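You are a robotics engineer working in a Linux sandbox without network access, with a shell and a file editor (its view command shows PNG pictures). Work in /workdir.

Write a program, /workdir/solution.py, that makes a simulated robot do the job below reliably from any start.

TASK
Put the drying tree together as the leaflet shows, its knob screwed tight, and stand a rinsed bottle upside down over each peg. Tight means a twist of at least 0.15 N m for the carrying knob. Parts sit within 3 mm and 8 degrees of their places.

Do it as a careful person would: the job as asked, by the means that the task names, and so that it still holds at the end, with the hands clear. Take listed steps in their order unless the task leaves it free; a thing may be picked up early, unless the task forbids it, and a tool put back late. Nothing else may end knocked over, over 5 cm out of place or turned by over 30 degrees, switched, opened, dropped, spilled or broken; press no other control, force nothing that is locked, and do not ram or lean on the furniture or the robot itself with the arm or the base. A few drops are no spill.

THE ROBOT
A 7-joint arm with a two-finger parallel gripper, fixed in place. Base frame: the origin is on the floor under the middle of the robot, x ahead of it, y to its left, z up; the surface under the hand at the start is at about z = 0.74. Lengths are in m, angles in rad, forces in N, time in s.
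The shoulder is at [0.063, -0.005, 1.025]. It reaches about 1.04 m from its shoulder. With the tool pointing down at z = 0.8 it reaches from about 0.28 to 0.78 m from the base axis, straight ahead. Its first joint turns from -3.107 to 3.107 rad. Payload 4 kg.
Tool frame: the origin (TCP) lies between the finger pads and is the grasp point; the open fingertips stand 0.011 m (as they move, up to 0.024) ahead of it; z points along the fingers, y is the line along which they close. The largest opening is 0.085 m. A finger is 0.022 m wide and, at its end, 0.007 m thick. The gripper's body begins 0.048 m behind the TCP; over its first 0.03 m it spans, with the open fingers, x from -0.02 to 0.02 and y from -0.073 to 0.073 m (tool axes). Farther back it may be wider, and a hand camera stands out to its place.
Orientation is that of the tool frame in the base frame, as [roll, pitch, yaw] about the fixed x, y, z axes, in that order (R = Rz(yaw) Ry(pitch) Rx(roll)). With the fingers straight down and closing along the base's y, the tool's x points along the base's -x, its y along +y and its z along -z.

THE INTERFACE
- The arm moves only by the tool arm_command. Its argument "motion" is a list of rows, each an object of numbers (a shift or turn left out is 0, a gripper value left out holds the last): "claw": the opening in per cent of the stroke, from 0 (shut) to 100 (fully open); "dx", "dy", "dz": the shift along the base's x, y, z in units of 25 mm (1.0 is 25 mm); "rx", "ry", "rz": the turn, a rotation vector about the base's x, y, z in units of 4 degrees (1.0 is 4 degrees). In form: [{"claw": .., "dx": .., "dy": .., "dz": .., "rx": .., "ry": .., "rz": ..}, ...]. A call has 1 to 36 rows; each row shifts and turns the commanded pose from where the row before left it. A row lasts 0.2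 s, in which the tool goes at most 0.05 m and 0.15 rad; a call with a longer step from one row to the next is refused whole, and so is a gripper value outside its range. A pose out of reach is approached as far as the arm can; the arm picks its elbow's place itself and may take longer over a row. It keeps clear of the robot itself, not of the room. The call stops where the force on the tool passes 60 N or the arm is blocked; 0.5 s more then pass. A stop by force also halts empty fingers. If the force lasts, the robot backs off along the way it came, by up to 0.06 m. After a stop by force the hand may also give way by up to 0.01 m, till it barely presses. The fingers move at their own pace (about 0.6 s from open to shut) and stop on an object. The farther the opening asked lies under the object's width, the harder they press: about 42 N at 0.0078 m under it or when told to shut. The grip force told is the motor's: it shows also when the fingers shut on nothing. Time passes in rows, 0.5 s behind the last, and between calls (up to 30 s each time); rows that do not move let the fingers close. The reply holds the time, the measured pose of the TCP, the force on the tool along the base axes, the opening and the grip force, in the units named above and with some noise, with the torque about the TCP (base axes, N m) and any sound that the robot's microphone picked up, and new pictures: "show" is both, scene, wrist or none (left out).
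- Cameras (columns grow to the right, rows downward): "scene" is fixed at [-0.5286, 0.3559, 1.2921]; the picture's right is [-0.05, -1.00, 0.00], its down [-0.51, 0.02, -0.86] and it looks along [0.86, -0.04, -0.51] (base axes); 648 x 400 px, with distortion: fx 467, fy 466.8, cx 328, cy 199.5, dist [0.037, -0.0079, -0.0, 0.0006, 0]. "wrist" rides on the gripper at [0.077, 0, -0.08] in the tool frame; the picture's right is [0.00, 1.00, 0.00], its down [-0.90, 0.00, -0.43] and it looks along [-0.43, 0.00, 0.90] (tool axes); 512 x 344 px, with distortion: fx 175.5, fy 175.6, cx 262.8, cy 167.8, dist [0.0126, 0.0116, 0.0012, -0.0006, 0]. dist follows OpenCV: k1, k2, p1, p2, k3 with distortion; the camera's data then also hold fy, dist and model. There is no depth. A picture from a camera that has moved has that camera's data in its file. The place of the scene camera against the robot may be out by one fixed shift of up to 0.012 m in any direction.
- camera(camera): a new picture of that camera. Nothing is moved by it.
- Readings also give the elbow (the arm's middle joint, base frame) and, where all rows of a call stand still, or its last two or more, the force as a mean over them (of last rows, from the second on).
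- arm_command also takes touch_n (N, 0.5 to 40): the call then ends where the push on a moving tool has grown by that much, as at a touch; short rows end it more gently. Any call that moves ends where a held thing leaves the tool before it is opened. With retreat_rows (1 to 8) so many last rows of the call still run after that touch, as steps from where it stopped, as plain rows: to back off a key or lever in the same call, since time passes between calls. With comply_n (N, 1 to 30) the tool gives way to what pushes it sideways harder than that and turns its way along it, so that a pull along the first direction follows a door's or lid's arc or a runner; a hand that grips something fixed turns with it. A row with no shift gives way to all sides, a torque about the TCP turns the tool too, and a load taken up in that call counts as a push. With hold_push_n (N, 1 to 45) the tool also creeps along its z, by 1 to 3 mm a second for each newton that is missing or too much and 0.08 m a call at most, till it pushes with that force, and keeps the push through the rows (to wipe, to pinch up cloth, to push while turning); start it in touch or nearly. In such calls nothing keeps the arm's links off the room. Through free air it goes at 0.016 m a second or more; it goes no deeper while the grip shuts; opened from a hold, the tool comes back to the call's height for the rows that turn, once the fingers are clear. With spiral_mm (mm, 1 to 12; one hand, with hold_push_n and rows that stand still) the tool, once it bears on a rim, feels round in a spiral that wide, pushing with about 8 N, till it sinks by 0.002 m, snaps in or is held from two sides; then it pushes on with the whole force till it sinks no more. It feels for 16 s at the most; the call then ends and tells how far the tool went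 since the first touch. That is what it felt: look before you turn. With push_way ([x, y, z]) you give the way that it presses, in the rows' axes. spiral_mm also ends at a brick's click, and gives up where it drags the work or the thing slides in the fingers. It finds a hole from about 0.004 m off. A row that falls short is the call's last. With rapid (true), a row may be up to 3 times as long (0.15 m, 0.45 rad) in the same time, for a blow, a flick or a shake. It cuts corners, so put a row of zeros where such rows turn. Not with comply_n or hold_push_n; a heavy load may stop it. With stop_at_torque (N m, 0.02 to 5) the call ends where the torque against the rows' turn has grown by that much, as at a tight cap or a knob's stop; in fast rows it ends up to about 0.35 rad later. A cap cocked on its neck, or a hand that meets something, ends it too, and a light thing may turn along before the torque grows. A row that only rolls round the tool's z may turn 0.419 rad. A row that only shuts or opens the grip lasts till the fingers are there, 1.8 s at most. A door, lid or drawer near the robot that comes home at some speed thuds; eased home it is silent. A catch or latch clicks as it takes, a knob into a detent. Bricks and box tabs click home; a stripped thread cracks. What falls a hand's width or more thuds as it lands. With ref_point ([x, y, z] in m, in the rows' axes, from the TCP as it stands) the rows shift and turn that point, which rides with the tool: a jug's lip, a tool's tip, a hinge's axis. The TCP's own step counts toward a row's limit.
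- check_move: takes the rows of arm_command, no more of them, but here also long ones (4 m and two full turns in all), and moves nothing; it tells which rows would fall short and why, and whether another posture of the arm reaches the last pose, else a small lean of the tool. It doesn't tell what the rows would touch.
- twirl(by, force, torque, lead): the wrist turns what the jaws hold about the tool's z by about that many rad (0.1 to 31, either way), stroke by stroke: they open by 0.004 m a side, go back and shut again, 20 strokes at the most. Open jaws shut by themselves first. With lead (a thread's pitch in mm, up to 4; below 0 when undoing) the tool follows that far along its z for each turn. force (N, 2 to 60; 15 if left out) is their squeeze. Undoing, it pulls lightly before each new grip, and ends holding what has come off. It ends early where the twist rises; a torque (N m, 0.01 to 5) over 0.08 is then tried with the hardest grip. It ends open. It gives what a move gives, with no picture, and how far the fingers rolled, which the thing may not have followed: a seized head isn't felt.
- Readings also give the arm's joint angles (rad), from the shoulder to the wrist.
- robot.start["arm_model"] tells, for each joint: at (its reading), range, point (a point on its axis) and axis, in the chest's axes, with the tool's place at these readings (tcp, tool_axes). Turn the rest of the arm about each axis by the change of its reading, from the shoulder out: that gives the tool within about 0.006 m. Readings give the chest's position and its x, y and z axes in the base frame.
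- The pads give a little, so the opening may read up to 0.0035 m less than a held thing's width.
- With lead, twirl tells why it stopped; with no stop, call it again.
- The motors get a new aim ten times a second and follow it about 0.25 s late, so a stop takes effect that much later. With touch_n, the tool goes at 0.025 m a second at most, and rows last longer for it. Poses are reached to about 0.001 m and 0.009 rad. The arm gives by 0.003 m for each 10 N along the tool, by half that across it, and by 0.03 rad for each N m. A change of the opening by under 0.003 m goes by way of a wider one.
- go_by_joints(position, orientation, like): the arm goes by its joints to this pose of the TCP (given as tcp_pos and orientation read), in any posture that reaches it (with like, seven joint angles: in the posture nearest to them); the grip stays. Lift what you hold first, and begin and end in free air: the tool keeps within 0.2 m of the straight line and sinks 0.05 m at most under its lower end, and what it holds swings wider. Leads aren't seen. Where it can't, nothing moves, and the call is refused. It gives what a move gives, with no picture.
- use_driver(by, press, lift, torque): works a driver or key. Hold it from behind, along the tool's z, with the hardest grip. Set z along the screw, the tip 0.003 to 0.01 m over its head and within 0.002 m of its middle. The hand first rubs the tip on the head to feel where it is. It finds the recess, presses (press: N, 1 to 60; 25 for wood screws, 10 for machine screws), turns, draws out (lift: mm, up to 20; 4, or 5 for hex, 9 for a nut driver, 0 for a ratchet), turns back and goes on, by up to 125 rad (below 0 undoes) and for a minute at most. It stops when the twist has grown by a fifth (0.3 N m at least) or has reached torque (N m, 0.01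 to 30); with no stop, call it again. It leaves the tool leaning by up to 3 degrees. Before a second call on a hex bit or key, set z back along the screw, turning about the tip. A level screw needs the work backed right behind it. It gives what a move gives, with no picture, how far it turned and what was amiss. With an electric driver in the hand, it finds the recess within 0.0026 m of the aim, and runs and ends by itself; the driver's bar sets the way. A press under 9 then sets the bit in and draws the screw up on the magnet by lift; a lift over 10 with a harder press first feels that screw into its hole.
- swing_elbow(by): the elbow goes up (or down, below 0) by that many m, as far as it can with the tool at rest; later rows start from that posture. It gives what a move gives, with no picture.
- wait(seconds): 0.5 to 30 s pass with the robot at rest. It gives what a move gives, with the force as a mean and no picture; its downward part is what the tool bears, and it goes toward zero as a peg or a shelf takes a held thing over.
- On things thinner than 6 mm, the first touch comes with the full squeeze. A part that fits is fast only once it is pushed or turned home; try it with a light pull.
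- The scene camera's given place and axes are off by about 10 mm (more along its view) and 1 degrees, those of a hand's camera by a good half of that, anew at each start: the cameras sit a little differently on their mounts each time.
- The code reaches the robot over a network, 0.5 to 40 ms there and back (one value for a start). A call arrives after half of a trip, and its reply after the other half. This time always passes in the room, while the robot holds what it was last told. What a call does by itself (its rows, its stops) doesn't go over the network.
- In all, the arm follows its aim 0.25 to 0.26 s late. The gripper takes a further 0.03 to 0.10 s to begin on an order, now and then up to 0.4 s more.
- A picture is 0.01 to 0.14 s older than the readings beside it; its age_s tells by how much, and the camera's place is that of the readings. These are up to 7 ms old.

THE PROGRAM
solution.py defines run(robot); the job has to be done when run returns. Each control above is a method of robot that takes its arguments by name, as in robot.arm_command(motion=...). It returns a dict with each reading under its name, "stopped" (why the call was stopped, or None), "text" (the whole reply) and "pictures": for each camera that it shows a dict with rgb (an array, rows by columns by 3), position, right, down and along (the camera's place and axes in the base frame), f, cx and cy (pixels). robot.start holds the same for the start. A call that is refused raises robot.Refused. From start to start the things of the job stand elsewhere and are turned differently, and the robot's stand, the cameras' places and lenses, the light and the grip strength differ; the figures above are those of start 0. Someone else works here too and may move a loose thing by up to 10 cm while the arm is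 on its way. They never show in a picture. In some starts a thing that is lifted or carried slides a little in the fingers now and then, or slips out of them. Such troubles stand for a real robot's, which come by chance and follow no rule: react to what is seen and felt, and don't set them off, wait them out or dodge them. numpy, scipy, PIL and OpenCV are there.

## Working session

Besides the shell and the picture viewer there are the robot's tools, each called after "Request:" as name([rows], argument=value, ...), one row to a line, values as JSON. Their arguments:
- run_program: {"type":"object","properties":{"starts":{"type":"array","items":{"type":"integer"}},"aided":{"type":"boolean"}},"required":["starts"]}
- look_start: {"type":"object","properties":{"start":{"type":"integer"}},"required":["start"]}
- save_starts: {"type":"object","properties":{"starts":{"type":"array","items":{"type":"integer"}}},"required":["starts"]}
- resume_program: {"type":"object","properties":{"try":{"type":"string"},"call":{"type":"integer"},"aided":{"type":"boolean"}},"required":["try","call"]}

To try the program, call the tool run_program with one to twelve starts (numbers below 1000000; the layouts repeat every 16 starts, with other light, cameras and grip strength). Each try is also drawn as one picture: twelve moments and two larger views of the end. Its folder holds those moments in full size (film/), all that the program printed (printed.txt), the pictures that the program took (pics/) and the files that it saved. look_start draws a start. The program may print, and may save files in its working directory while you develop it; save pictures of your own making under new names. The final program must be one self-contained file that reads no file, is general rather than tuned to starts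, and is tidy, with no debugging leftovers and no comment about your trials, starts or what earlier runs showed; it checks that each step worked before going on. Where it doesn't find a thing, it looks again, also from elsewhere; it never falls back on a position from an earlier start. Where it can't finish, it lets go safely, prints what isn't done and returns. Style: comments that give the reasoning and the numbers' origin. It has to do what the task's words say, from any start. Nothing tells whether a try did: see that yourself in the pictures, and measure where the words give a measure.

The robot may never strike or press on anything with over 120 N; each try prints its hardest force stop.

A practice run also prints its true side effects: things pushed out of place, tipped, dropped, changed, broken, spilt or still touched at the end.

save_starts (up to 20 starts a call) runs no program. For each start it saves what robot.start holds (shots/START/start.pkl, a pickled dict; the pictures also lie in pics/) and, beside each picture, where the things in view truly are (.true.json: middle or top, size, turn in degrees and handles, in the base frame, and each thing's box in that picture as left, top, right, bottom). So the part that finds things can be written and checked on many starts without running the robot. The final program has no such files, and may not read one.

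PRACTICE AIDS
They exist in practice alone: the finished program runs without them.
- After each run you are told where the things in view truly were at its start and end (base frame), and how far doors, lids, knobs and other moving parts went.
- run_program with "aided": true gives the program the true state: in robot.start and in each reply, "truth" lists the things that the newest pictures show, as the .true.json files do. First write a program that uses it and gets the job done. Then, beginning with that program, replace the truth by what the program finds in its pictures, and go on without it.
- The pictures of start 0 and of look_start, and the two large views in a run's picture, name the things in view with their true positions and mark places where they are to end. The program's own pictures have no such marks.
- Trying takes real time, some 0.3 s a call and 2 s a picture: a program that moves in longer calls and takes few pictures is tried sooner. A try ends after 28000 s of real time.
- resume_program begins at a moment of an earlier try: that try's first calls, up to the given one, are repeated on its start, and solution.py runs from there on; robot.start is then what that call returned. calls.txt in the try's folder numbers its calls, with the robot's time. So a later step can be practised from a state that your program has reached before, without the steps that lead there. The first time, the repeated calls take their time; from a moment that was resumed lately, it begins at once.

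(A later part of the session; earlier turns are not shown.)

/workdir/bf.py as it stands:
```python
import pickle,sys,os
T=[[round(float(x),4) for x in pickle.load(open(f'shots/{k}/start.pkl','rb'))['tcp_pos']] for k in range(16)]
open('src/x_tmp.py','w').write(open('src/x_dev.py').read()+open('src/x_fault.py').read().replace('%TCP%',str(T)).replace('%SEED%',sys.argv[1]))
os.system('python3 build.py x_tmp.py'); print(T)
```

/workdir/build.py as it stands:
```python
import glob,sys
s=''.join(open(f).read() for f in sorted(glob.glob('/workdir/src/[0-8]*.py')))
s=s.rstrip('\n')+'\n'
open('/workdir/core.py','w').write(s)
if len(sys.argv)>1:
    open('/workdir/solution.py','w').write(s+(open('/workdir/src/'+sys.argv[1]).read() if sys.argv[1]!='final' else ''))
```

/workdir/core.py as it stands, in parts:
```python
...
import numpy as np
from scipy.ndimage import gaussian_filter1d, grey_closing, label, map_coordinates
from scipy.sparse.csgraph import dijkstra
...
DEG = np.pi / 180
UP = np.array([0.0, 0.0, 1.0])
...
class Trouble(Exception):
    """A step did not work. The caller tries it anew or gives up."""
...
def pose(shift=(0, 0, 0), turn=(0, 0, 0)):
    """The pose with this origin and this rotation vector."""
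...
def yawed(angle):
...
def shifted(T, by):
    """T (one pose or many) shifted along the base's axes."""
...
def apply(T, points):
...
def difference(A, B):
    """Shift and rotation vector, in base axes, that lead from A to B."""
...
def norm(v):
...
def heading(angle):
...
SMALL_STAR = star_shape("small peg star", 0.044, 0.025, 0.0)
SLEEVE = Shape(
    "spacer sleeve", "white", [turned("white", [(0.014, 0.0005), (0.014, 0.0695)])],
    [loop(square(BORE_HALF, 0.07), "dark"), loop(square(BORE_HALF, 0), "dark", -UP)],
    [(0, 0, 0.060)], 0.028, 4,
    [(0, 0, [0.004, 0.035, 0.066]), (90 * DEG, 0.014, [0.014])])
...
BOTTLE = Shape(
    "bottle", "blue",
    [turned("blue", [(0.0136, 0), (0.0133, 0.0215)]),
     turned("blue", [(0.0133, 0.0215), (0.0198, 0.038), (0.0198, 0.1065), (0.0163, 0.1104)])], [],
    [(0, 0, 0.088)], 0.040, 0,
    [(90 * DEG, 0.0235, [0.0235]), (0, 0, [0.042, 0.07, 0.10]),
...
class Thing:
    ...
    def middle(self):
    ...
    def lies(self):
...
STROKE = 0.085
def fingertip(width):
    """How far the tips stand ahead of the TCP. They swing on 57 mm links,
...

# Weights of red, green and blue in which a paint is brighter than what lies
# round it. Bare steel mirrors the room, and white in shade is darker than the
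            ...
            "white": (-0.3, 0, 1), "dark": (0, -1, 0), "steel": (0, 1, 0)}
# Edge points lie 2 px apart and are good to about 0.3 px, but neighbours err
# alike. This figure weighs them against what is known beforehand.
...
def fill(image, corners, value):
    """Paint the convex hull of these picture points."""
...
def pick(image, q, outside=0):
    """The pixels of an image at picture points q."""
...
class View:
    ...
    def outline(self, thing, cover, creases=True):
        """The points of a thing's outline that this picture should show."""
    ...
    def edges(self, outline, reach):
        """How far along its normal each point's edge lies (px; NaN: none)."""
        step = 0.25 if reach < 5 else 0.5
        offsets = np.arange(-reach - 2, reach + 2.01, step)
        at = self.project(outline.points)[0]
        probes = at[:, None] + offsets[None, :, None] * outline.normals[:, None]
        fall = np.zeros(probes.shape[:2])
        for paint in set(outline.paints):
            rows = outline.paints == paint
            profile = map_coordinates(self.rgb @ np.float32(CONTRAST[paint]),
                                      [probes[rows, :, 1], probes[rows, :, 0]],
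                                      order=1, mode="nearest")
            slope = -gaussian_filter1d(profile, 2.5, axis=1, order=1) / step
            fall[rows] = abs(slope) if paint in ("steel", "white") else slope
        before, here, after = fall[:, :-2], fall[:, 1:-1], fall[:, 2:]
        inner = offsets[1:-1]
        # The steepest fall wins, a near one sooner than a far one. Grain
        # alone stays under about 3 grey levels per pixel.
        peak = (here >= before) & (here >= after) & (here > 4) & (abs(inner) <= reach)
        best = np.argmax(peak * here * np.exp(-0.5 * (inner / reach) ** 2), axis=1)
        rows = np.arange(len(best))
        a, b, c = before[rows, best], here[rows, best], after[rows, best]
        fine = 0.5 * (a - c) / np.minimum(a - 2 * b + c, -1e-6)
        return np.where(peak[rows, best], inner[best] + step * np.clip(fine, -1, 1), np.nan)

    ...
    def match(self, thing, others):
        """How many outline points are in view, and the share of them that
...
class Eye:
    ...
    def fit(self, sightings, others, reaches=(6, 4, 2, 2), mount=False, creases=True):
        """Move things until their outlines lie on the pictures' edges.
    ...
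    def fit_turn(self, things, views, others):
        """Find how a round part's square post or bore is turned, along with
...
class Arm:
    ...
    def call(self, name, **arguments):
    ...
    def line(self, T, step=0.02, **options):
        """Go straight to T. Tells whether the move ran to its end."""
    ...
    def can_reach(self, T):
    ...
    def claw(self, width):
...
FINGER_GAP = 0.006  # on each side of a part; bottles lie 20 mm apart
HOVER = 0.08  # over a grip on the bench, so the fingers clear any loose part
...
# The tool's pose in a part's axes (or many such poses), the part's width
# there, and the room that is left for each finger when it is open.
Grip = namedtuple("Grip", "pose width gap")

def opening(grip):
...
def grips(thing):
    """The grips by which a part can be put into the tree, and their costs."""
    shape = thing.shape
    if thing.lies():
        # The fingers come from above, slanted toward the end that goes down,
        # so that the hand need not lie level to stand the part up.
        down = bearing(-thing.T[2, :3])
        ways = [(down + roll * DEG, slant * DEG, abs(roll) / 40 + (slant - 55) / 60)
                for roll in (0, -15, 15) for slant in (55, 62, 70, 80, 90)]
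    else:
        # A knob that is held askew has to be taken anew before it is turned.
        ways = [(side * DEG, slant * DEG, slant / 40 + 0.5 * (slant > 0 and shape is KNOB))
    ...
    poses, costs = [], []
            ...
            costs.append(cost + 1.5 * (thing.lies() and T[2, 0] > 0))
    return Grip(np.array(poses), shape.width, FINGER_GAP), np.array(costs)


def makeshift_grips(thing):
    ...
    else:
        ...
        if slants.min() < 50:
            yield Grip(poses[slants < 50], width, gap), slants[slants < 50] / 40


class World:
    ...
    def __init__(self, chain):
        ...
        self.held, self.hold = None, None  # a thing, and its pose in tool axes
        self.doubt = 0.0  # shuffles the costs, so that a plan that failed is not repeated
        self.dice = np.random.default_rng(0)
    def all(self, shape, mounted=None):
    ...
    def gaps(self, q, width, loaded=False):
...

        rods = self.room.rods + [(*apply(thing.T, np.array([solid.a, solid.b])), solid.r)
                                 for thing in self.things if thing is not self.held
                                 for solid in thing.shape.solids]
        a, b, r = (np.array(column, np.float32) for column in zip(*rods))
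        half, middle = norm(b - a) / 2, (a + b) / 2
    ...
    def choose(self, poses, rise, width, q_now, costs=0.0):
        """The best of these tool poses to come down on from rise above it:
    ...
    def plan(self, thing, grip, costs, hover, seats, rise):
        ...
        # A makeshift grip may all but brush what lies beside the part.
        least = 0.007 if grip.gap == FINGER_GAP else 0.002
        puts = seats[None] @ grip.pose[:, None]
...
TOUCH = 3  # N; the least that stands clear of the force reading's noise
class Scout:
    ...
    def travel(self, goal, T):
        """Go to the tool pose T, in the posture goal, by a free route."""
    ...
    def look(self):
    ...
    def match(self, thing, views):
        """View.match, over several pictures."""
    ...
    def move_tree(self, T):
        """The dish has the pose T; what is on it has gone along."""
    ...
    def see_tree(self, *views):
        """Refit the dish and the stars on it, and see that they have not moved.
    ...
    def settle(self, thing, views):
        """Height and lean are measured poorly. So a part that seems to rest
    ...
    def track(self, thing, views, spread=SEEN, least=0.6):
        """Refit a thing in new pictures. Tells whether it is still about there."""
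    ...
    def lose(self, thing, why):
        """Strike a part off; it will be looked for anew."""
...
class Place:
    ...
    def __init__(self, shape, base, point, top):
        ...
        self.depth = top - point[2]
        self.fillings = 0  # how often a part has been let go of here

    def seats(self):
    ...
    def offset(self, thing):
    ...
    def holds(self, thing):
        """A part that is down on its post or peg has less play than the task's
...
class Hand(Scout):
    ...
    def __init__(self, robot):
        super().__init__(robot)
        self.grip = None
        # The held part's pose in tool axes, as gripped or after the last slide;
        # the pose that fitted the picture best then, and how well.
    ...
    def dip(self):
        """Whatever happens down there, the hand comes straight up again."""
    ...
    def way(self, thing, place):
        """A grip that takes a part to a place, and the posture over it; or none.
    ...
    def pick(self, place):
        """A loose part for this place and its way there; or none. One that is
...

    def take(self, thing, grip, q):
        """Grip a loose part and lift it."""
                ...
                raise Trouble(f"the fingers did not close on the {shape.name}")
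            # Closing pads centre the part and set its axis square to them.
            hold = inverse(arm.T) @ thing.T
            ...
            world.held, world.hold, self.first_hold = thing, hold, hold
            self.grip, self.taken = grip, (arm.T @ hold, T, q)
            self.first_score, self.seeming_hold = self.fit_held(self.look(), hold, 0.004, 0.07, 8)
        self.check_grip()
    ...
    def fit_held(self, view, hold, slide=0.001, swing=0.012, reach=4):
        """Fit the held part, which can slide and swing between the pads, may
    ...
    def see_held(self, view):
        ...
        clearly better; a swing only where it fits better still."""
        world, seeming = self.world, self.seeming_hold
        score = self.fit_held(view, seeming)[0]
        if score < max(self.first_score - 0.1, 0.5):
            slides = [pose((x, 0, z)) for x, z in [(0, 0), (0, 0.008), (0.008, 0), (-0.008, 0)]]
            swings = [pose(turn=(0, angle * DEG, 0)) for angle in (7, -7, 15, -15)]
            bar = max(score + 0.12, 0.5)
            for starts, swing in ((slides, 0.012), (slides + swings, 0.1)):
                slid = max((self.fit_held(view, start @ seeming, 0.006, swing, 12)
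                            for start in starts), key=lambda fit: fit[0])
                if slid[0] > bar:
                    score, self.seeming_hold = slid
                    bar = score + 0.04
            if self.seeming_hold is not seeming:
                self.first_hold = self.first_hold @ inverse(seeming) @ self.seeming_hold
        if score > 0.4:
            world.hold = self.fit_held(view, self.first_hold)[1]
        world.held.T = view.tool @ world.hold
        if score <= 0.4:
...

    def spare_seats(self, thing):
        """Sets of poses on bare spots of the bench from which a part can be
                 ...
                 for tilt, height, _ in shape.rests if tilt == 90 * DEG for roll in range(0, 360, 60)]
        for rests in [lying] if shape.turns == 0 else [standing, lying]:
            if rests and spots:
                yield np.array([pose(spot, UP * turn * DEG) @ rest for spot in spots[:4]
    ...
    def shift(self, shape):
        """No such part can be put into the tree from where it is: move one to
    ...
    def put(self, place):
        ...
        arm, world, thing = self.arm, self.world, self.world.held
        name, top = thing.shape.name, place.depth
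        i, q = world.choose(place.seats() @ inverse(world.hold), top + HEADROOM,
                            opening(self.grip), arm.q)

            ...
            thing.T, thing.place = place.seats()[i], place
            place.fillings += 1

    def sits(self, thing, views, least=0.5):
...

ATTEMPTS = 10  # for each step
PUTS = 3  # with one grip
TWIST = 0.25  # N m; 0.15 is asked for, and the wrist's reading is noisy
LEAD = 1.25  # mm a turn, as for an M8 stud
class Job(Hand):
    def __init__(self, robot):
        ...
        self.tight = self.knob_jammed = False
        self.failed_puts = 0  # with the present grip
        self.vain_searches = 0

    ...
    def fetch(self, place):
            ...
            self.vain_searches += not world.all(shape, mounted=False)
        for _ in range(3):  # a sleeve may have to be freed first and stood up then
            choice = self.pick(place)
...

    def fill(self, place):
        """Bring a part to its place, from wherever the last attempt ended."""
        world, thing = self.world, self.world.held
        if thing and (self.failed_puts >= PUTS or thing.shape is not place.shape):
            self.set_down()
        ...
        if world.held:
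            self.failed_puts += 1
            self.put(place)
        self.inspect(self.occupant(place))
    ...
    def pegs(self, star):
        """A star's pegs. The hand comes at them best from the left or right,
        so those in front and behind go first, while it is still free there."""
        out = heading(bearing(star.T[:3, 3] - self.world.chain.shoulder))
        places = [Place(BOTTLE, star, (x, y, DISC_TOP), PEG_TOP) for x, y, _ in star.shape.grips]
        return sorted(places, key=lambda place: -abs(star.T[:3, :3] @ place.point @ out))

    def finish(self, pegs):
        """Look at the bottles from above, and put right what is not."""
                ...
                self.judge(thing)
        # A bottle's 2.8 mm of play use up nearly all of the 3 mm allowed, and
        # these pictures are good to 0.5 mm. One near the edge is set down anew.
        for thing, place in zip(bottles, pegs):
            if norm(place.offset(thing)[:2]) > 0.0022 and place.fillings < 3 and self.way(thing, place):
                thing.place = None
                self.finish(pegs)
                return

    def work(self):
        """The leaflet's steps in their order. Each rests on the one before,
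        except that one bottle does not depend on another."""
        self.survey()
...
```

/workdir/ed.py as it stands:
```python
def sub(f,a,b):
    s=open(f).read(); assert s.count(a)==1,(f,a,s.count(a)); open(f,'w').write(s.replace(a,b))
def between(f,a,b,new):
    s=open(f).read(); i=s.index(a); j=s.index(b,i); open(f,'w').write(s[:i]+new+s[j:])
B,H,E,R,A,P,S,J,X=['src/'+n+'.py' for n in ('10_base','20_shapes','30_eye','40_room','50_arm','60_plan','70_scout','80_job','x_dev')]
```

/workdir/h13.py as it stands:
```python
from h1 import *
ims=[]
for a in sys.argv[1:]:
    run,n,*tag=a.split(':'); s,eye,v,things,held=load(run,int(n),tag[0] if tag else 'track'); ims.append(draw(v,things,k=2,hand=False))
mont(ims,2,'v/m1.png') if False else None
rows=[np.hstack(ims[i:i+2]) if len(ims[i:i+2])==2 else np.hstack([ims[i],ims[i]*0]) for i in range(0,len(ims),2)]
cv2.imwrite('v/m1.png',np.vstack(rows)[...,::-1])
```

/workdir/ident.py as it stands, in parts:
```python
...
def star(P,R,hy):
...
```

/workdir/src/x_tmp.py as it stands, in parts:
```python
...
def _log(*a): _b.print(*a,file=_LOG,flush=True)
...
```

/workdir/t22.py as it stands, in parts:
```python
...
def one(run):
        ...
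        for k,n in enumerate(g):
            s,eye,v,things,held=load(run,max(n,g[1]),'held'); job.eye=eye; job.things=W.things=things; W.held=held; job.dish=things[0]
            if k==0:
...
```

View /workdir/v/m1.png

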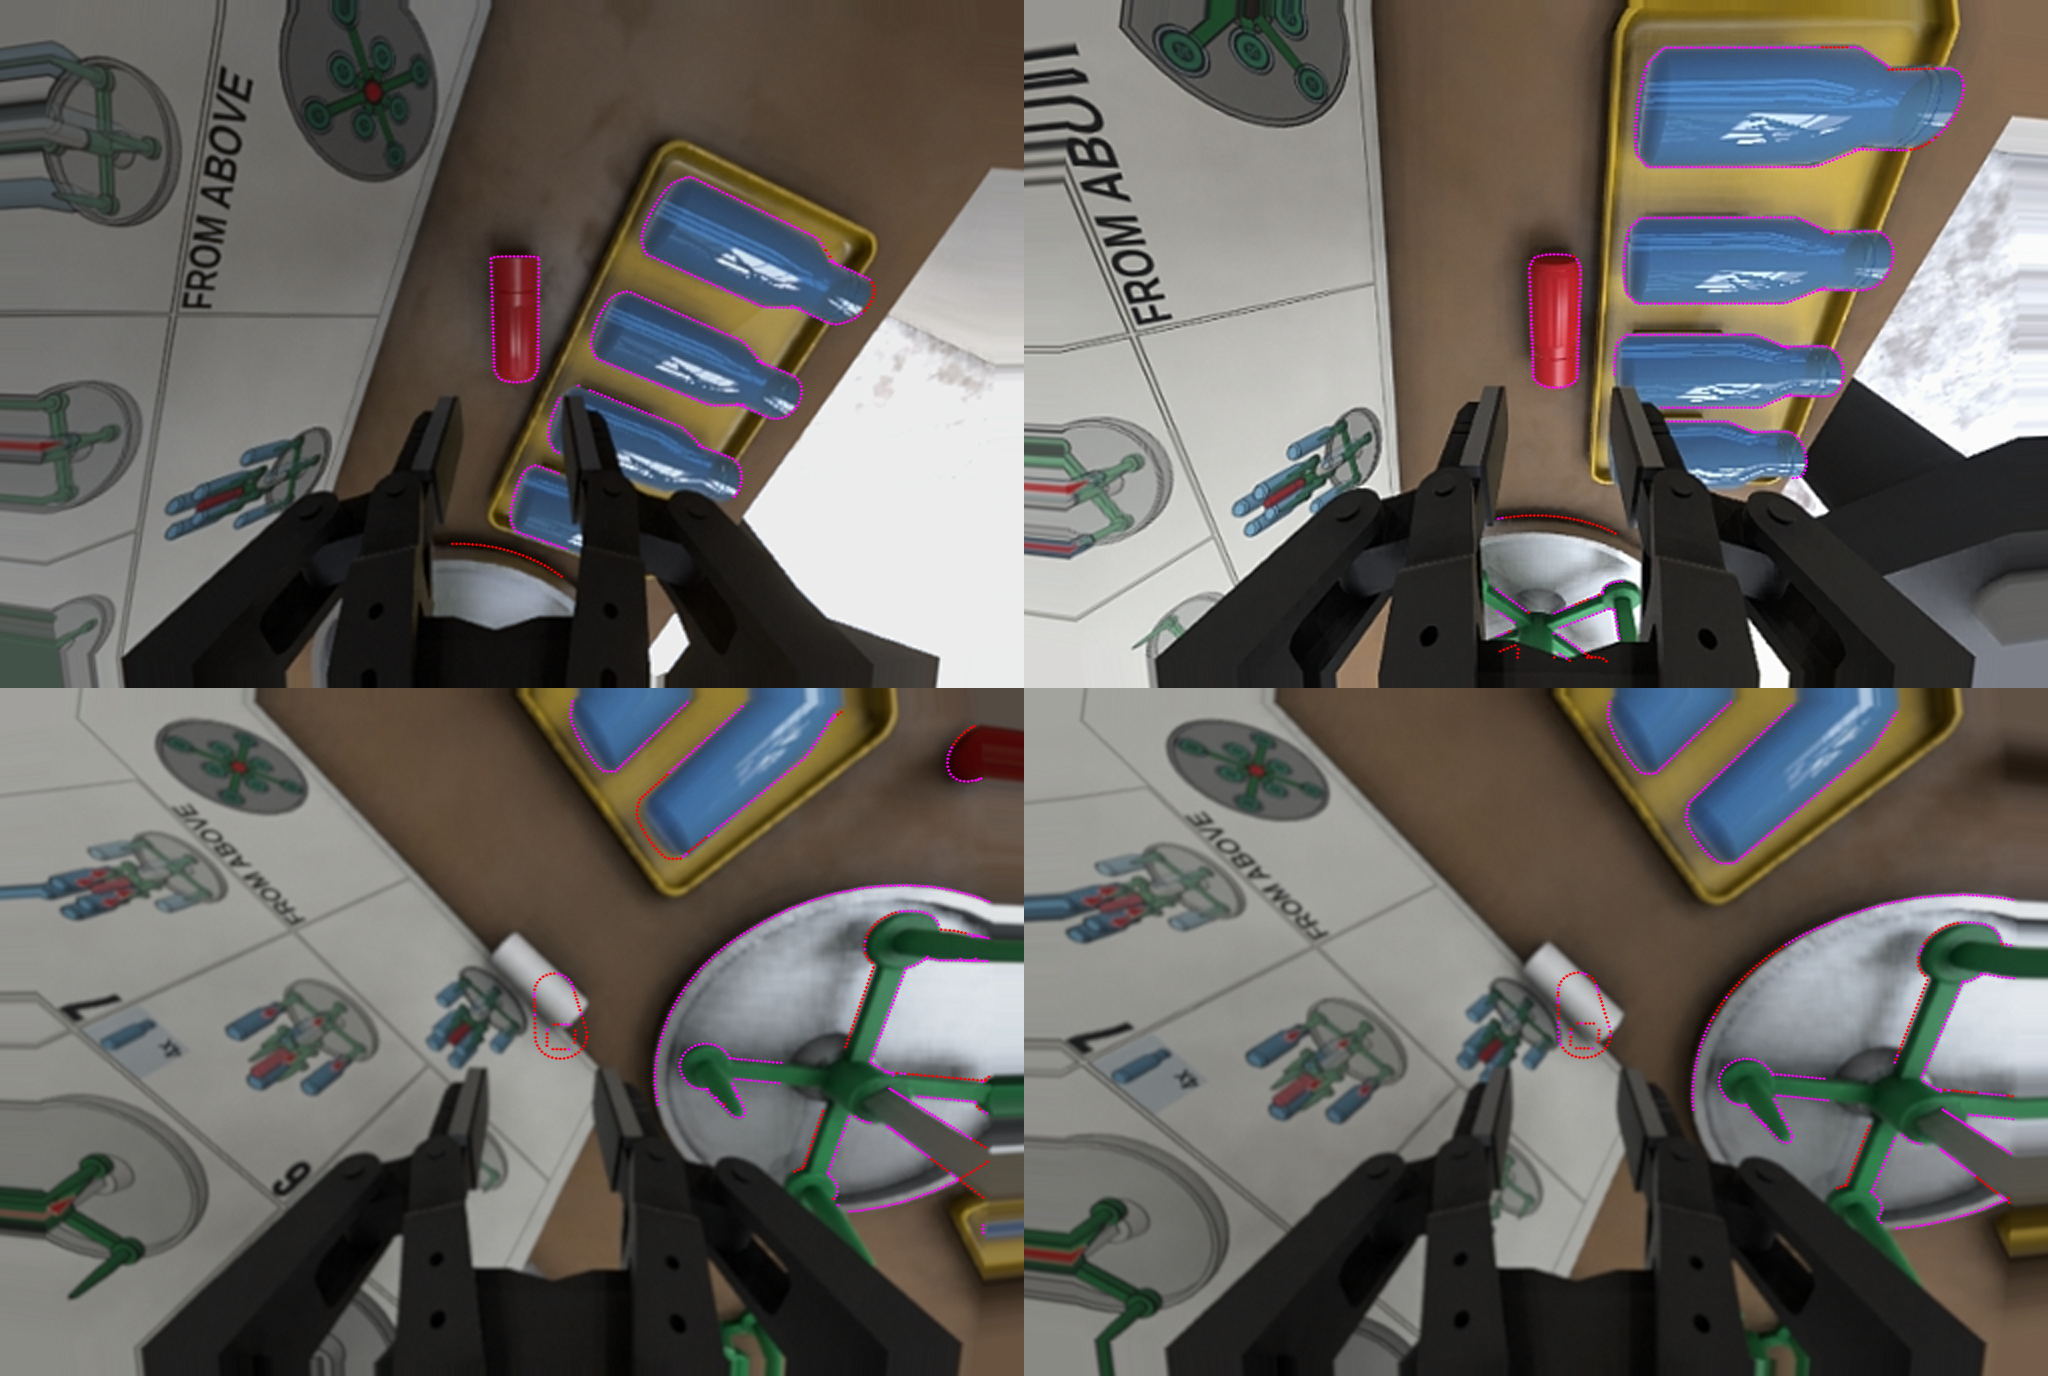

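```bash
cd /workdir && cp -r src src_v5 && cat > e1.py <<'EOF'
from ed import *
between(E,'# Weights of red, green and blue in which','# Edge points lie','''# Weights of red, green and blue in which a paint may be brighter than what
# lies round it. Bare steel mirrors the room, and white in shade is darker than
# the dish, so their edges may go either way. White is redder than a bottle.
CONTRAST = {"green": [(-1, 1, 0)], "blue": [(-1, 0, 1)], "red": [(1, -1, 0)],
            "grey": [(-0.7, 0, 1)], "dark": [(0, -1, 0)], "steel": [(0, 1, 0), (0, -1, 0)],
            "white": [(-0.3, 0, 1), (0.3, 0, -1), (1, 0, -1)]}
''')
between(E,'''        fall = np.zeros(probes.shape[:2])''','''        before, here, after''','''        fall = np.zeros(probes.shape[:2])
        for paint in set(outline.paints):
            rows = outline.paints == paint
            profile = cv2.remap(self.rgb, np.float32(probes[rows]), None, cv2.INTER_LINEAR,
                                borderMode=cv2.BORDER_REPLICATE)
            slope = -gaussian_filter1d(profile, 2.5, axis=1, order=1) / step
            fall[rows] = np.max(slope @ np.transpose(CONTRAST[paint]), axis=2)
''')
sub(B,', label, map_coordinates',', label')
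EOF
python3 e1.py && python3 build.py && time OMP_NUM_THREADS=1 python3 t22.py '01[245]_*'
```

```text
012_start21 127 carryi 3 xy 3.4 z -4.6 lean 5.4/0 SLID  53
012_start24 289 bottle 1 xy 0.9 z 0.3 lean 0.9/5   160
012_start24 291 bottle 2 xy 1.1 z 1.1 lean 0.2/4   160
012_start24 298 bottle 3 xy 0.5 z -0.0 lean 0.5/4   132
012_start24 316 bottle 1 xy 0.5 z 0.3 lean 0.5/4   115
012_start24 318 bottle 2 xy 1.1 z 0.0 lean 0.3/3   103
012_start24 320 bottle 3 xy 0.9 z -0.1 lean 0.4/3   102
012_start24 327 bottle 4 xy 0.3 z -0.2 lean 0.4/3   81
012_start6 350 bottle 2 xy 0.9 z 0.2 lean 0.2/3   77
012_start6 356 bottle 3 xy 0.9 z 0.1 lean 6.3/3 SLID  33
014_start0 411 bottle 1 xy 0.1 z 0.8 lean 0.4/1 SLID  79
014_start10 58 large  3 xy 0.7 z -0.0 lean 1.8/1 SLID  442
014_start2 88 large  3 xy 0.3 z 0.2 lean 0.6/1 SLID  545
014_start5 56 large  2 xy 1.1 z -1.8 lean 3.4/3 SLID  628
014_start6 227 bottle 1 xy 1.1 z 0.1 lean 7.6/7 SLID  182
014_start6 366 bottle 1 xy 0.3 z -0.3 lean 7.0/7 SLID  179
014_start8 129 carryi 2 xy 1.2 z -0.5 lean 0.3/0 SLID  58
014_start8 393 bottle 1 xy 1.0 z 1.2 lean 0.6/4   153
014_start8 395 bottle 2 xy 1.2 z 1.0 lean 0.2/3   117
015_start0 38 large  1 xy 0.5 z 0.1 lean 4.1/4 SLID  644
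015_start14 98 spacer 3 xy 4.1 z 0.1 lean 12.3/1 SLID  6
015_start14 476 bottle 1 xy 0.5 z 1.0 lean 0.7/4   108
015_start14 484 bottle 3 xy 0.6 z -1.4 lean 5.7/3 SLID  42
015_start5 257 bottle 1 xy 2.4 z 0.6 lean 0.8/5   98
015_start5 259 bottle 2 xy 2.0 z 0.3 lean 0.5/5   101
015_start5 266 bottle 3 xy 1.7 z 0.1 lean 0.2/3   109
015_start5 285 bottle 1 xy 1.5 z -0.3 lean 8.1/8 SLID  112
015_start8 406 bottle 1 xy 1.0 z -0.5 lean 0.2/3   109
bottle 809 xy [0.7  1.36 2.13] z [0.29 0.71 1.32] lean [0.59 1.3  3.24]
carryi 132 xy [0.6  1.03 1.75] z [0.35 0.7  1.09] lean [0.28 0.76 0.97]
large  111 xy [0.68 1.09 1.43] z [0.36 0.87 1.57] lean [0.25 0.52 0.65]
small  108 xy [0.52 0.93 1.17] z [0.45 0.85 1.22] lean [0.29 0.57 0.74]
spacer 116 xy [0.62 1.08 1.83] z [0.21 0.62 1.08] lean [0.24 0.54 1.28]
real	3m42.679s
user	6m48.925s
sys	0m16.292s
```

```bash
cd /workdir && python3 h13.py 012_start21:127:held 012_start6:356:held 015_start14:98:held 015_start14:484:held 012_start24:289:held 015_start5:257:held && python3 -c "
import cv2; i=cv2.imread('/workdir/v/m1.png'); cv2.imwrite('/workdir/v/m1.png',cv2.resize(i,None,fx=.75,fy=.75,interpolation=cv2.INTER_AREA))"
```

```text
(no output)
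```

View /workdir/v/m1.png

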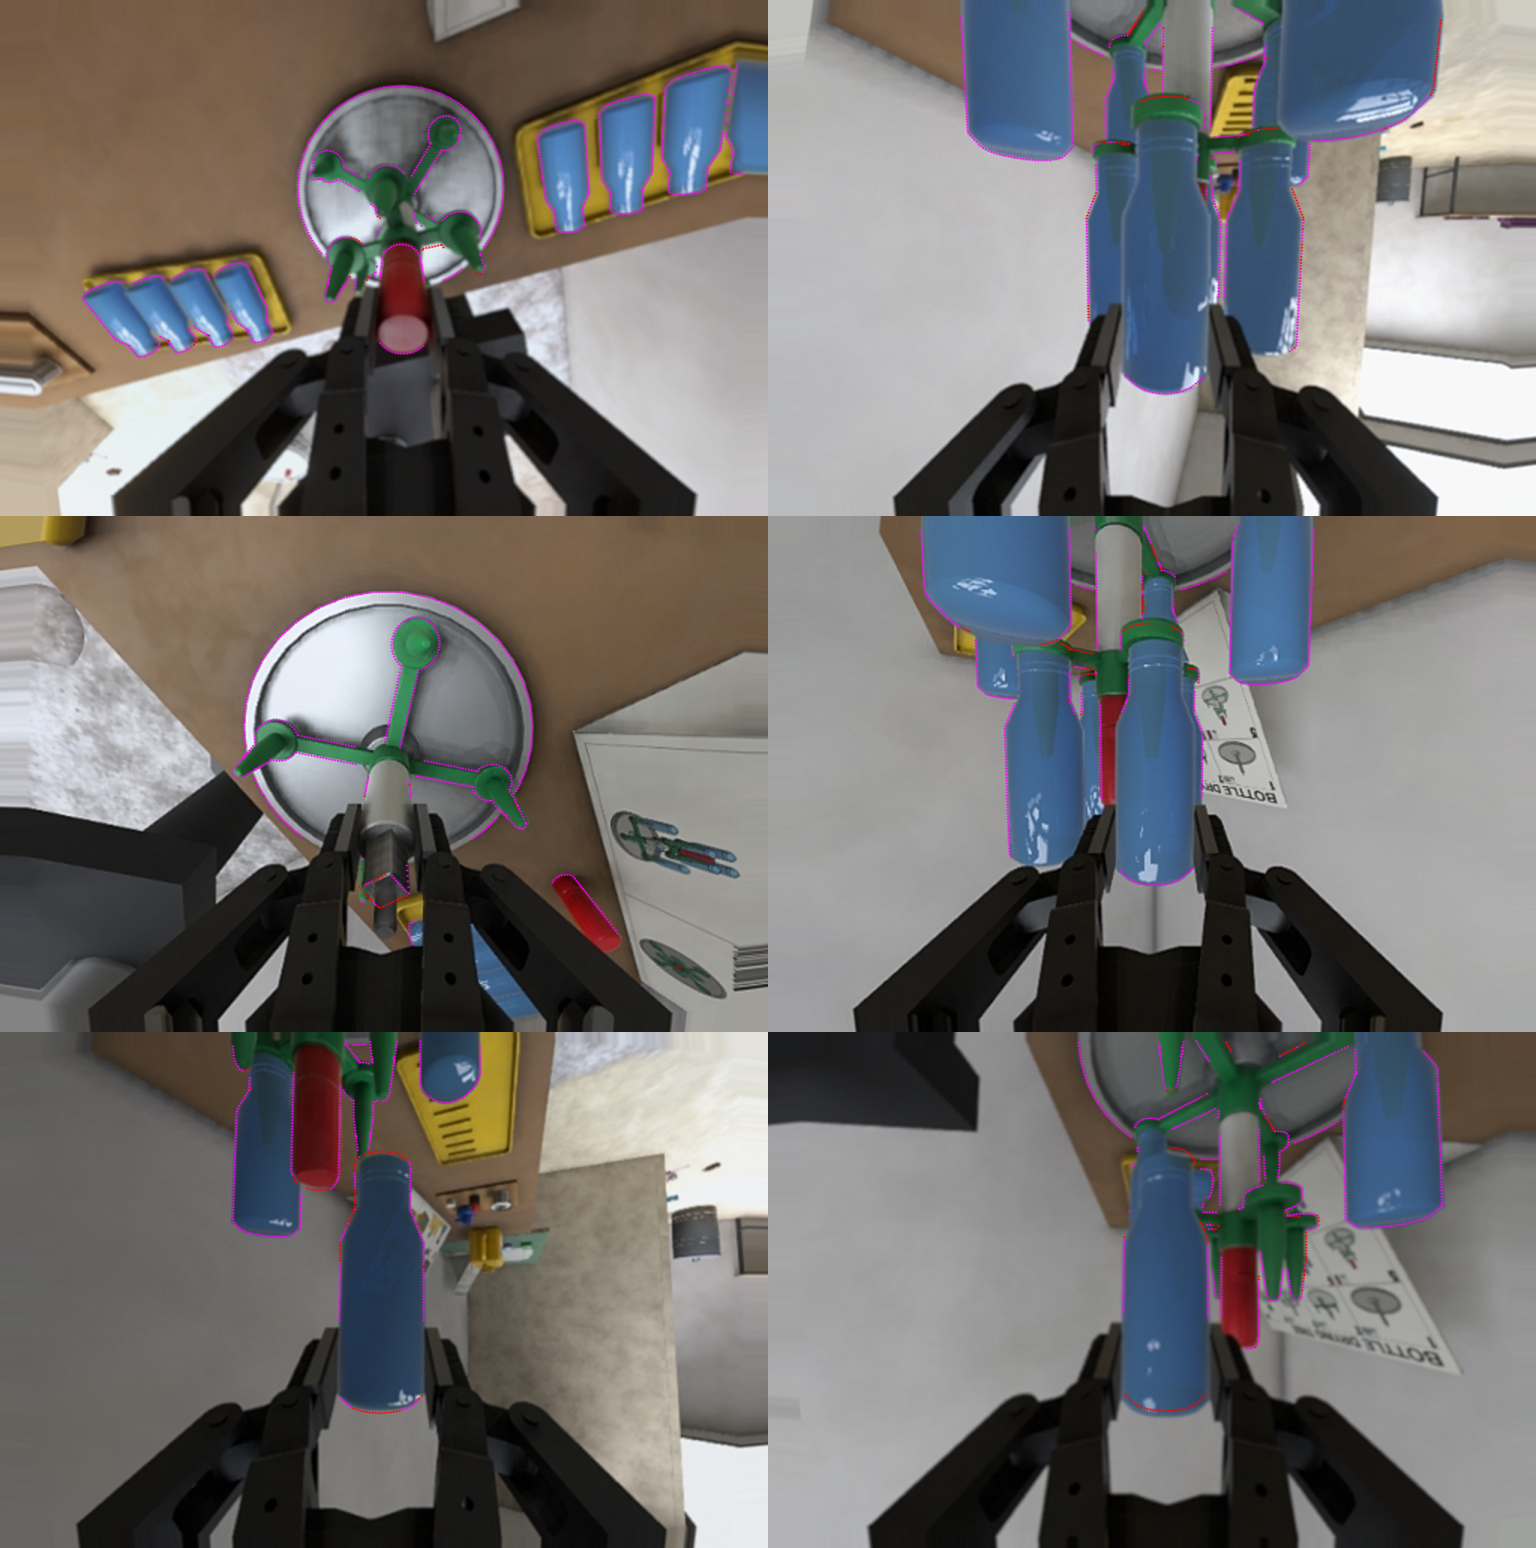

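```bash
cd /workdir && cat > e1.py <<'EOF'
from ed import *
# --- explicit makeshift flag
sub(P,'''# there, and the room that is left for each finger when it is open.
Grip = namedtuple("Grip", "pose width gap")''','''# there, the room that is left for each finger when it is open, and whether the
# grip only serves to move the part on the bench.
Grip = namedtuple("Grip", "pose width gap makeshift")''')
sub(P,'shape.width, FINGER_GAP), np.array(costs)','shape.width, FINGER_GAP, False), np.array(costs)')
sub(P,'Grip(poses[slants < 50], width, gap), ','Grip(poses[slants < 50], width, gap, True), ')
sub(P,'least = 0.007 if grip.gap == FINGER_GAP else 0.002','least = 0.002 if grip.makeshift else 0.007')
# --- bumps
sub(P,'''        self.doubt = 0.0  #''','''        self.bumps = []  # cylinders where a finger has met something unknown, such as a rim
        self.doubt = 0.0  #''')
sub(P,'''        rods = self.room.rods + [(*apply(thing.T, np.array([solid.a, solid.b])), solid.r)
                                 for thing in self.things if thing is not self.held
                                 for solid in thing.shape.solids]
''','''        rods = self.room.rods + self.bumps + [
            (*apply(thing.T, np.array([solid.a, solid.b])), solid.r)
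            for thing in self.things if thing is not self.held for solid in thing.shape.solids]
''')
between(J,'''    def take(self, thing, grip, q):''','''            # Closing pads centre''','''    def see_loose(self, thing, view):
        """Measure a loose part from over it, and see that the plan still holds."""
        planned = thing.T
        if not self.track(thing, [view]):
            self.lose(thing, "is no longer where it was")
        self.settle(thing, [view])
        change = difference(planned, thing.T)
        if norm(change[:3]) > 0.01 or norm(change[3:]) > 8 * DEG:
            self.unsure_near = thing.middle()
            raise Trouble(f"the {thing.shape.name} has moved")

    def take(self, thing, grip, q):
        """Grip a part and lift it."""
        arm, world, shape = self.arm, self.world, thing.shape
        hover = UP * self.hover(thing.T)
        arm.claw(opening(grip))
        self.travel(q, shifted(thing.T @ grip.pose, hover))
        view = self.look()
        if thing.place:  # little of it shows among its neighbours
            self.see_tree(view)
        else:
            self.see_loose(thing, view)
        T = thing.T @ grip.pose
        if shape is SLEEVE and not thing.lies():
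            self.eye.fit_turn([thing], [view], self.things)
        if not arm.can_reach(T):
            raise Trouble(f"the arm cannot reach the {shape.name} that way")
        arm.line(shifted(T, hover))
        with self.dip():
            # A touch in the last 3 mm is a tip on the tray, and does no harm.
            if not arm.line(T, touch_n=TOUCH) and arm.T[2, 3] > T[2, 3] + 0.003:
                for side in (-1, 1):
                    tip = apply(arm.T, np.array([0, side * (arm.width / 2 + 0.0035),
                                                 fingertip(arm.width)]))
                    world.bumps.append((tip - 0.02 * UP, tip - 0.004 * UP, 0.006))
                self.unsure_near = thing.middle()
                raise Trouble(f"the hand touched something on its way to the {shape.name}")
            arm.claw(0)
            if abs(arm.width - grip.width) > 0.005:
                arm.claw(opening(grip))
                self.unsure_near = thing.middle()
                raise Trouble(f"the fingers did not close on the {shape.name}")
            thing.place, world.bumps = None, []
''')
sub(J,'''            self.grip, self.taken = grip, (arm.T @ hold, T, q)
''','''            self.grip, self.taken, self.puts = grip, (arm.T @ hold, T, q), 0
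''')
sub(J,'''        self.grip = None
''','''        self.grip, self.puts = None, 0  # and how often a put has been tried with it
''')
sub(J,'''        name, top = thing.shape.name, place.depth
''','''        name, top = thing.shape.name, place.depth
        self.puts += 1
''')
sub(J,'''            place.fillings += 1
''','')
sub(J,'''        self.fillings = 0  # how often a part has been let go of here
''','''        self.shifts = 0  # how often a part has been moved on the bench for it
        self.reseatings = 0  # how often its part has been set down anew
''')
sub(J,'''        self.failed_puts = 0  # with the present grip
''','')
between(J,'''        for _ in range(3):  # a sleeve may''','''    def fill(self''','''        while not (choice := self.pick(place)):
            if place.shifts == SHIFTS:
                raise Trouble(f"the {shape.name} cannot be brought to its place")
            self.shift(shape)
            place.shifts += 1
        self.take(*choice)

''')
sub(J,'''        if thing and (self.failed_puts >= PUTS or thing.shape is not place.shape):''','''        if thing and (self.puts >= PUTS or self.grip.makeshift or thing.shape is not place.shape):''')
sub(J,'''            self.failed_puts += 1
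''','')
sub(J,'''ATTEMPTS = 10  # for each step
PUTS = 3  # with one grip
''','''ATTEMPTS = 14  # for each step
PUTS = 3  # with one grip
SHIFTS = 6  # for one place; a part may have to be freed first and stood up then
''')
# --- peg order, re-seating
between(J,'''        """A star's pegs.''','''        out = heading''','''        """A star's pegs. The hand comes at them best from the left or right,
        so the one behind goes first, while it is still free there, and then
        the one in front."""
''')
sub(J,'-abs(star.T[:3, :3] @ place.point @ out))','-abs(star.T[:3, :3] @ place.point @ out + 0.003))')
between(J,'''        # A bottle's 2.8 mm of play''','''    def work(self''','''        # A bottle's 2.8 mm of play use up nearly all of the 3 mm allowed, and
        # these pictures are good to 0.5 mm. One near the edge is set down anew,
        # before the next tier is begun.
        for thing, place in zip(bottles[-4:], pegs[-4:]):
            if norm(place.offset(thing)[:2]) > 0.0022 and place.reseatings < 2:
                place.reseatings += 1
                if way := self.way(thing, place):
                    self.take(thing, *way)
                    return self.finish(pegs)

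''')
# --- held part hidden
between(J,'''        world, seeming = self.world, self.seeming_hold''','''            if self.seeming_hold is not seeming:''','''        world, seeming = self.world, self.seeming_hold
        # A few points find some edge wherever they are laid.
        count = view.match(world.held, self.things)[0]
        if count < 25:
            return
        score = self.fit_held(view, seeming)[0]
        if score < max(self.first_score - 0.1, 0.5):
            slides = [pose((x, 0, z)) for x, z in [(0, 0), (0, 0.008), (0.008, 0), (-0.008, 0)]]
            swings = [pose(turn=(0, angle * DEG, 0)) for angle in (7, -7, 15, -15)]
            bar = max(score + 0.12, 0.5)
            for starts, swing in [(slides, 0.012)] + [(slides + swings, 0.1)] * (count > 60):
                slid = max((self.fit_held(view, start @ seeming, 0.006, swing, 12)
                            for start in starts), key=lambda fit: fit[0])
                if slid[0] > bar:
                    score, self.seeming_hold = slid
                    bar = score + 0.04
''')
sub(J,'(count > 60)','int(count > 60)')
# --- standing a bottle
sub(J,'''        for rests in [lying] if shape.turns == 0 else [standing, lying]:
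''','''        # A knob or bottle is laid down, so that it cannot topple. But if a bottle
        # could be gripped as it lies, the trouble is at its peg: held from
        # above, it gets to any.
        stand = shape.turns or shape is BOTTLE and self.lies_free(thing)
        for rests in [standing, lying] if stand else [lying]:
''')
sub(J,'''    def spare_seats(self, thing):''','''    def lies_free(self, thing):
        grip = grips(thing)[0]
        with suppress(Refusal):
            self.world.choose(thing.T @ grip.pose, HOVER, opening(grip), self.arm.q)
            return thing.lies()
        return False

    def spare_seats(self, thing):''')
EOF
python3 e1.py && python3 build.py && sed -i "s/W.held=held; job.dish=things\[0\]/W.held=held; job.dish=things[0]; held.T=v.tool@getattr(W,'hold',s['hold'])/" t22.py && time OMP_NUM_THREADS=1 python3 t22.py '01[245]_*'
```

```text
012_start24 289 bottle 1 xy 0.9 z 0.3 lean 0.9/5   160
012_start24 291 bottle 2 xy 1.1 z 1.1 lean 0.2/4   160
012_start24 298 bottle 3 xy 0.5 z -0.0 lean 0.5/4   132
012_start24 316 bottle 1 xy 0.5 z 0.3 lean 0.5/4   115
012_start24 318 bottle 2 xy 1.1 z 0.0 lean 0.3/3   103
012_start24 320 bottle 3 xy 0.9 z -0.1 lean 0.4/3   102
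012_start24 327 bottle 4 xy 0.3 z -0.2 lean 0.4/3   81
012_start6 350 bottle 2 xy 0.9 z 0.2 lean 0.2/3   77
014_start0 411 bottle 1 xy 0.1 z 0.8 lean 0.4/1 SLID  79
014_start10 58 large  3 xy 0.7 z -0.0 lean 1.8/1 SLID  442
014_start2 88 large  3 xy 0.3 z 0.2 lean 0.6/1 SLID  545
014_start5 56 large  2 xy 1.1 z -1.8 lean 3.4/3 SLID  628
014_start6 227 bottle 1 xy 1.1 z 0.1 lean 7.6/7 SLID  182
014_start6 366 bottle 1 xy 0.3 z -0.3 lean 7.0/7 SLID  179
014_start8 129 carryi 2 xy 1.2 z -0.5 lean 0.3/0 SLID  58
014_start8 393 bottle 1 xy 1.0 z 1.2 lean 0.6/4   153
014_start8 395 bottle 2 xy 1.2 z 1.0 lean 0.2/3   117
015_start0 38 large  1 xy 0.5 z 0.1 lean 4.1/4 SLID  644
015_start14 476 bottle 1 xy 0.5 z 1.0 lean 0.7/4   108
015_start5 257 bottle 1 xy 2.4 z 0.6 lean 0.8/5   98
015_start5 259 bottle 2 xy 2.0 z 0.3 lean 0.5/5   101
015_start5 266 bottle 3 xy 1.7 z 0.1 lean 0.2/3   109
015_start5 285 bottle 1 xy 1.5 z -0.3 lean 8.1/8 SLID  112
015_start8 406 bottle 1 xy 1.0 z -0.5 lean 0.2/3   109
bottle 809 xy [0.7  1.37 2.13] z [0.29 0.71 1.29] lean [0.59 1.3  2.81]
carryi 132 xy [0.6  1.02 1.5 ] z [0.34 0.68 0.95] lean [0.27 0.75 0.92]
large  111 xy [0.68 1.09 1.43] z [0.36 0.87 1.57] lean [0.25 0.52 0.65]
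small  108 xy [0.52 0.93 1.17] z [0.45 0.85 1.22] lean [0.29 0.57 0.74]
spacer 116 xy [0.62 1.05 1.44] z [0.23 0.61 1.03] lean [0.22 0.56 0.95]
real	4m2.435s
user	7m33.652s
sys	0m11.876s
```

```bash
cd /workdir && grep -o "default_rng(k+[0-9]*)" src/x_tmp.py; cat > src/x_fault.py <<'EOF'

# ---- fault injection ----
_F={'todo':None}
_take=Job.take
def _ftake(self,thing,grip,q):
    _take(self,thing,grip,q)
    arm=self.arm; rng=_F['rng']; sh=thing.shape
    if not self.world.held or grip.makeshift: return
    key='bottle%d'%len(self.world.all(BOTTLE,mounted=True)) if sh is BOTTLE else sh.name.split()[0]
    if 'drop '+key in _F['todo']:
        _F['todo'].remove('drop '+key)
        at=thing.middle(); to=self.dish.T[:3,3]-at; to[2]=0; to/=norm(to)
        T=shifted(arm.T,to*rng.uniform(0,.02)+UP*rng.uniform(-.02,.02))@pose(turn=(0,rng.choice([-1,1])*rng.uniform(.05,.2),0))
        rows=[dict(r) for r in arm.rows(T,.02)]; rows[-1]['claw']=100*(sh.width+.02)/STROKE
        arm.call('arm_command',motion=rows+[{'dx':0.}]*5)
        _log('DROPPED',sh.name,at*1e3); arm.line(shifted(arm.T,UP*.03)); arm.claw(0)
    if 'dish '+key in _F['todo']:
        _F['todo'].remove('dish '+key)
        _log('DISH SHIFTED'); self.move_tree(shifted(self.dish.T,heading(rng.uniform(0,7))*rng.uniform(.02,.08))@yawed(rng.normal(0,.1)))
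Job.take=_ftake
_pegs=Job.pegs
def _fpegs(self,star):
    if 'tray' in _F['todo']:
        _F['todo'].remove('tray'); B=self.world.all(BOTTLE); b=B[0]; d=heading(_F['rng'].uniform(0,7))*.06
        for t in sorted(B,key=lambda t:norm(t.middle()-b.middle()))[:4]: t.T=shifted(t.T,d)
        _log('TRAY SHIFTED')
    P=_pegs(self,star)
    if 'farlast' in _F['todo'] and star.shape is SMALL_STAR: P=P[1:]+P[:1]
    return P
Job.pegs=_fpegs
_TCP=%TCP%
_run=run
def run(robot):
    k=int(np.argmin(norm(np.array(_TCP)-np.r_[robot.start['tcp_pos']])))
    _F['todo']=list(_PLANS.get(k,[])); _F['rng']=np.random.default_rng(k+%SEED%); _log('FAULTS',k,_F['todo'])
    _run(robot)
_put=Job.put
def _fput(self,place):
    if 'bias' in _F['todo'] and place.shape is BOTTLE and place.reseatings==0 and _F['rng'].random()<.4:
        d=heading(_F['rng'].uniform(0,7))*.0028; _log('BIASED',d*1e3); p=place.point.copy(); place.point=p+d
        try: _put(self,place)
        finally: place.point=p
    else: _put(self,place)
Job.put=_fput
_PLANS={0:['drop carrying'],13:['drop carrying'],7:['farlast'],1:['farlast'],15:['bias'],8:['bias'],3:['bias'],10:['bias','drop large'],2:['drop small','drop bottle5'],9:['drop large','drop bottle1'],6:['bias','drop small'],12:['farlast','drop carrying']}
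EOF
(OMP_NUM_THREADS=1 timeout 550 python3 t13.py 0 > o0.txt &  OMP_NUM_THREADS=1 timeout 550 python3 t13.py 5 > o1.txt; wait); cat o0.txt o1.txt
```

```text
default_rng(k+200)
0 0 [0.22 0.36] legs 49 tmax 4.9
1 0 [0.45 0.35] legs 47 tmax 4.3
2 0 [0.4  0.08] legs 51 tmax 3.2
3 0 [0.3  0.34] legs 54 tmax 4.5
4 0 [0.4  0.37] legs 51 tmax 5.2
5 0 [ 0.42 -0.02] legs 53 tmax 4.4
6 0 [0.35 0.47] legs 49 tmax 4.8
7 0 [0.45 0.42] legs 44 tmax 3.3
8 0 [0.32 0.4 ] legs 50 tmax 3.4
9 0 [0.37 0.28] legs 52 tmax 3.7
10 0 [0.31 0.34] legs 50 tmax 3.2
11 0 [0.43 0.36] legs 48 tmax 3.7
12 0 [0.38 0.29] legs 49 tmax 4.3
13 0 [ 0.4  -0.03] legs 50 tmax 7.0
14 0 [0.34 0.44] legs 47 tmax 4.4
15 0 [ 0.4  -0.13] legs 54 tmax 8.0
0 5 [0.24 0.38] legs 48 tmax 4.7
1 5 [0.4  0.34] legs 48 tmax 3.4
2 5 [0.44 0.14] legs 49 tmax 2.3
3 5 [0.26 0.3 ] legs 50 tmax 5.4
4 5 [0.38 0.32] legs 50 tmax 4.5
5 5 [0.36 0.04] legs 54 tmax 5.2
6 5 [0.35 0.52] legs 49 tmax 4.1
7 5 [0.43 0.42] legs 46 tmax 4.3
8 5 [0.27 0.36] legs 52 tmax 4.9
9 5 [0.35 0.23] legs 53 tmax 3.1
10 5 [0.27 0.35] legs 51 tmax 4.9
11 5 [0.36 0.36] legs 52 tmax 20.3
12 5 [0.41 0.38] legs 48 tmax 6.3
13 5 [0.41 0.03] legs 49 tmax 6.5
14 5 [0.26 0.46] legs 53 tmax 13.9
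15 5 [ 0.46 -0.09] legs 54 tmax 5.6
```

```bash
cd /workdir && python3 bf.py 200 >/dev/null && python3 -c "import solution"
```

```text
(no output)
```

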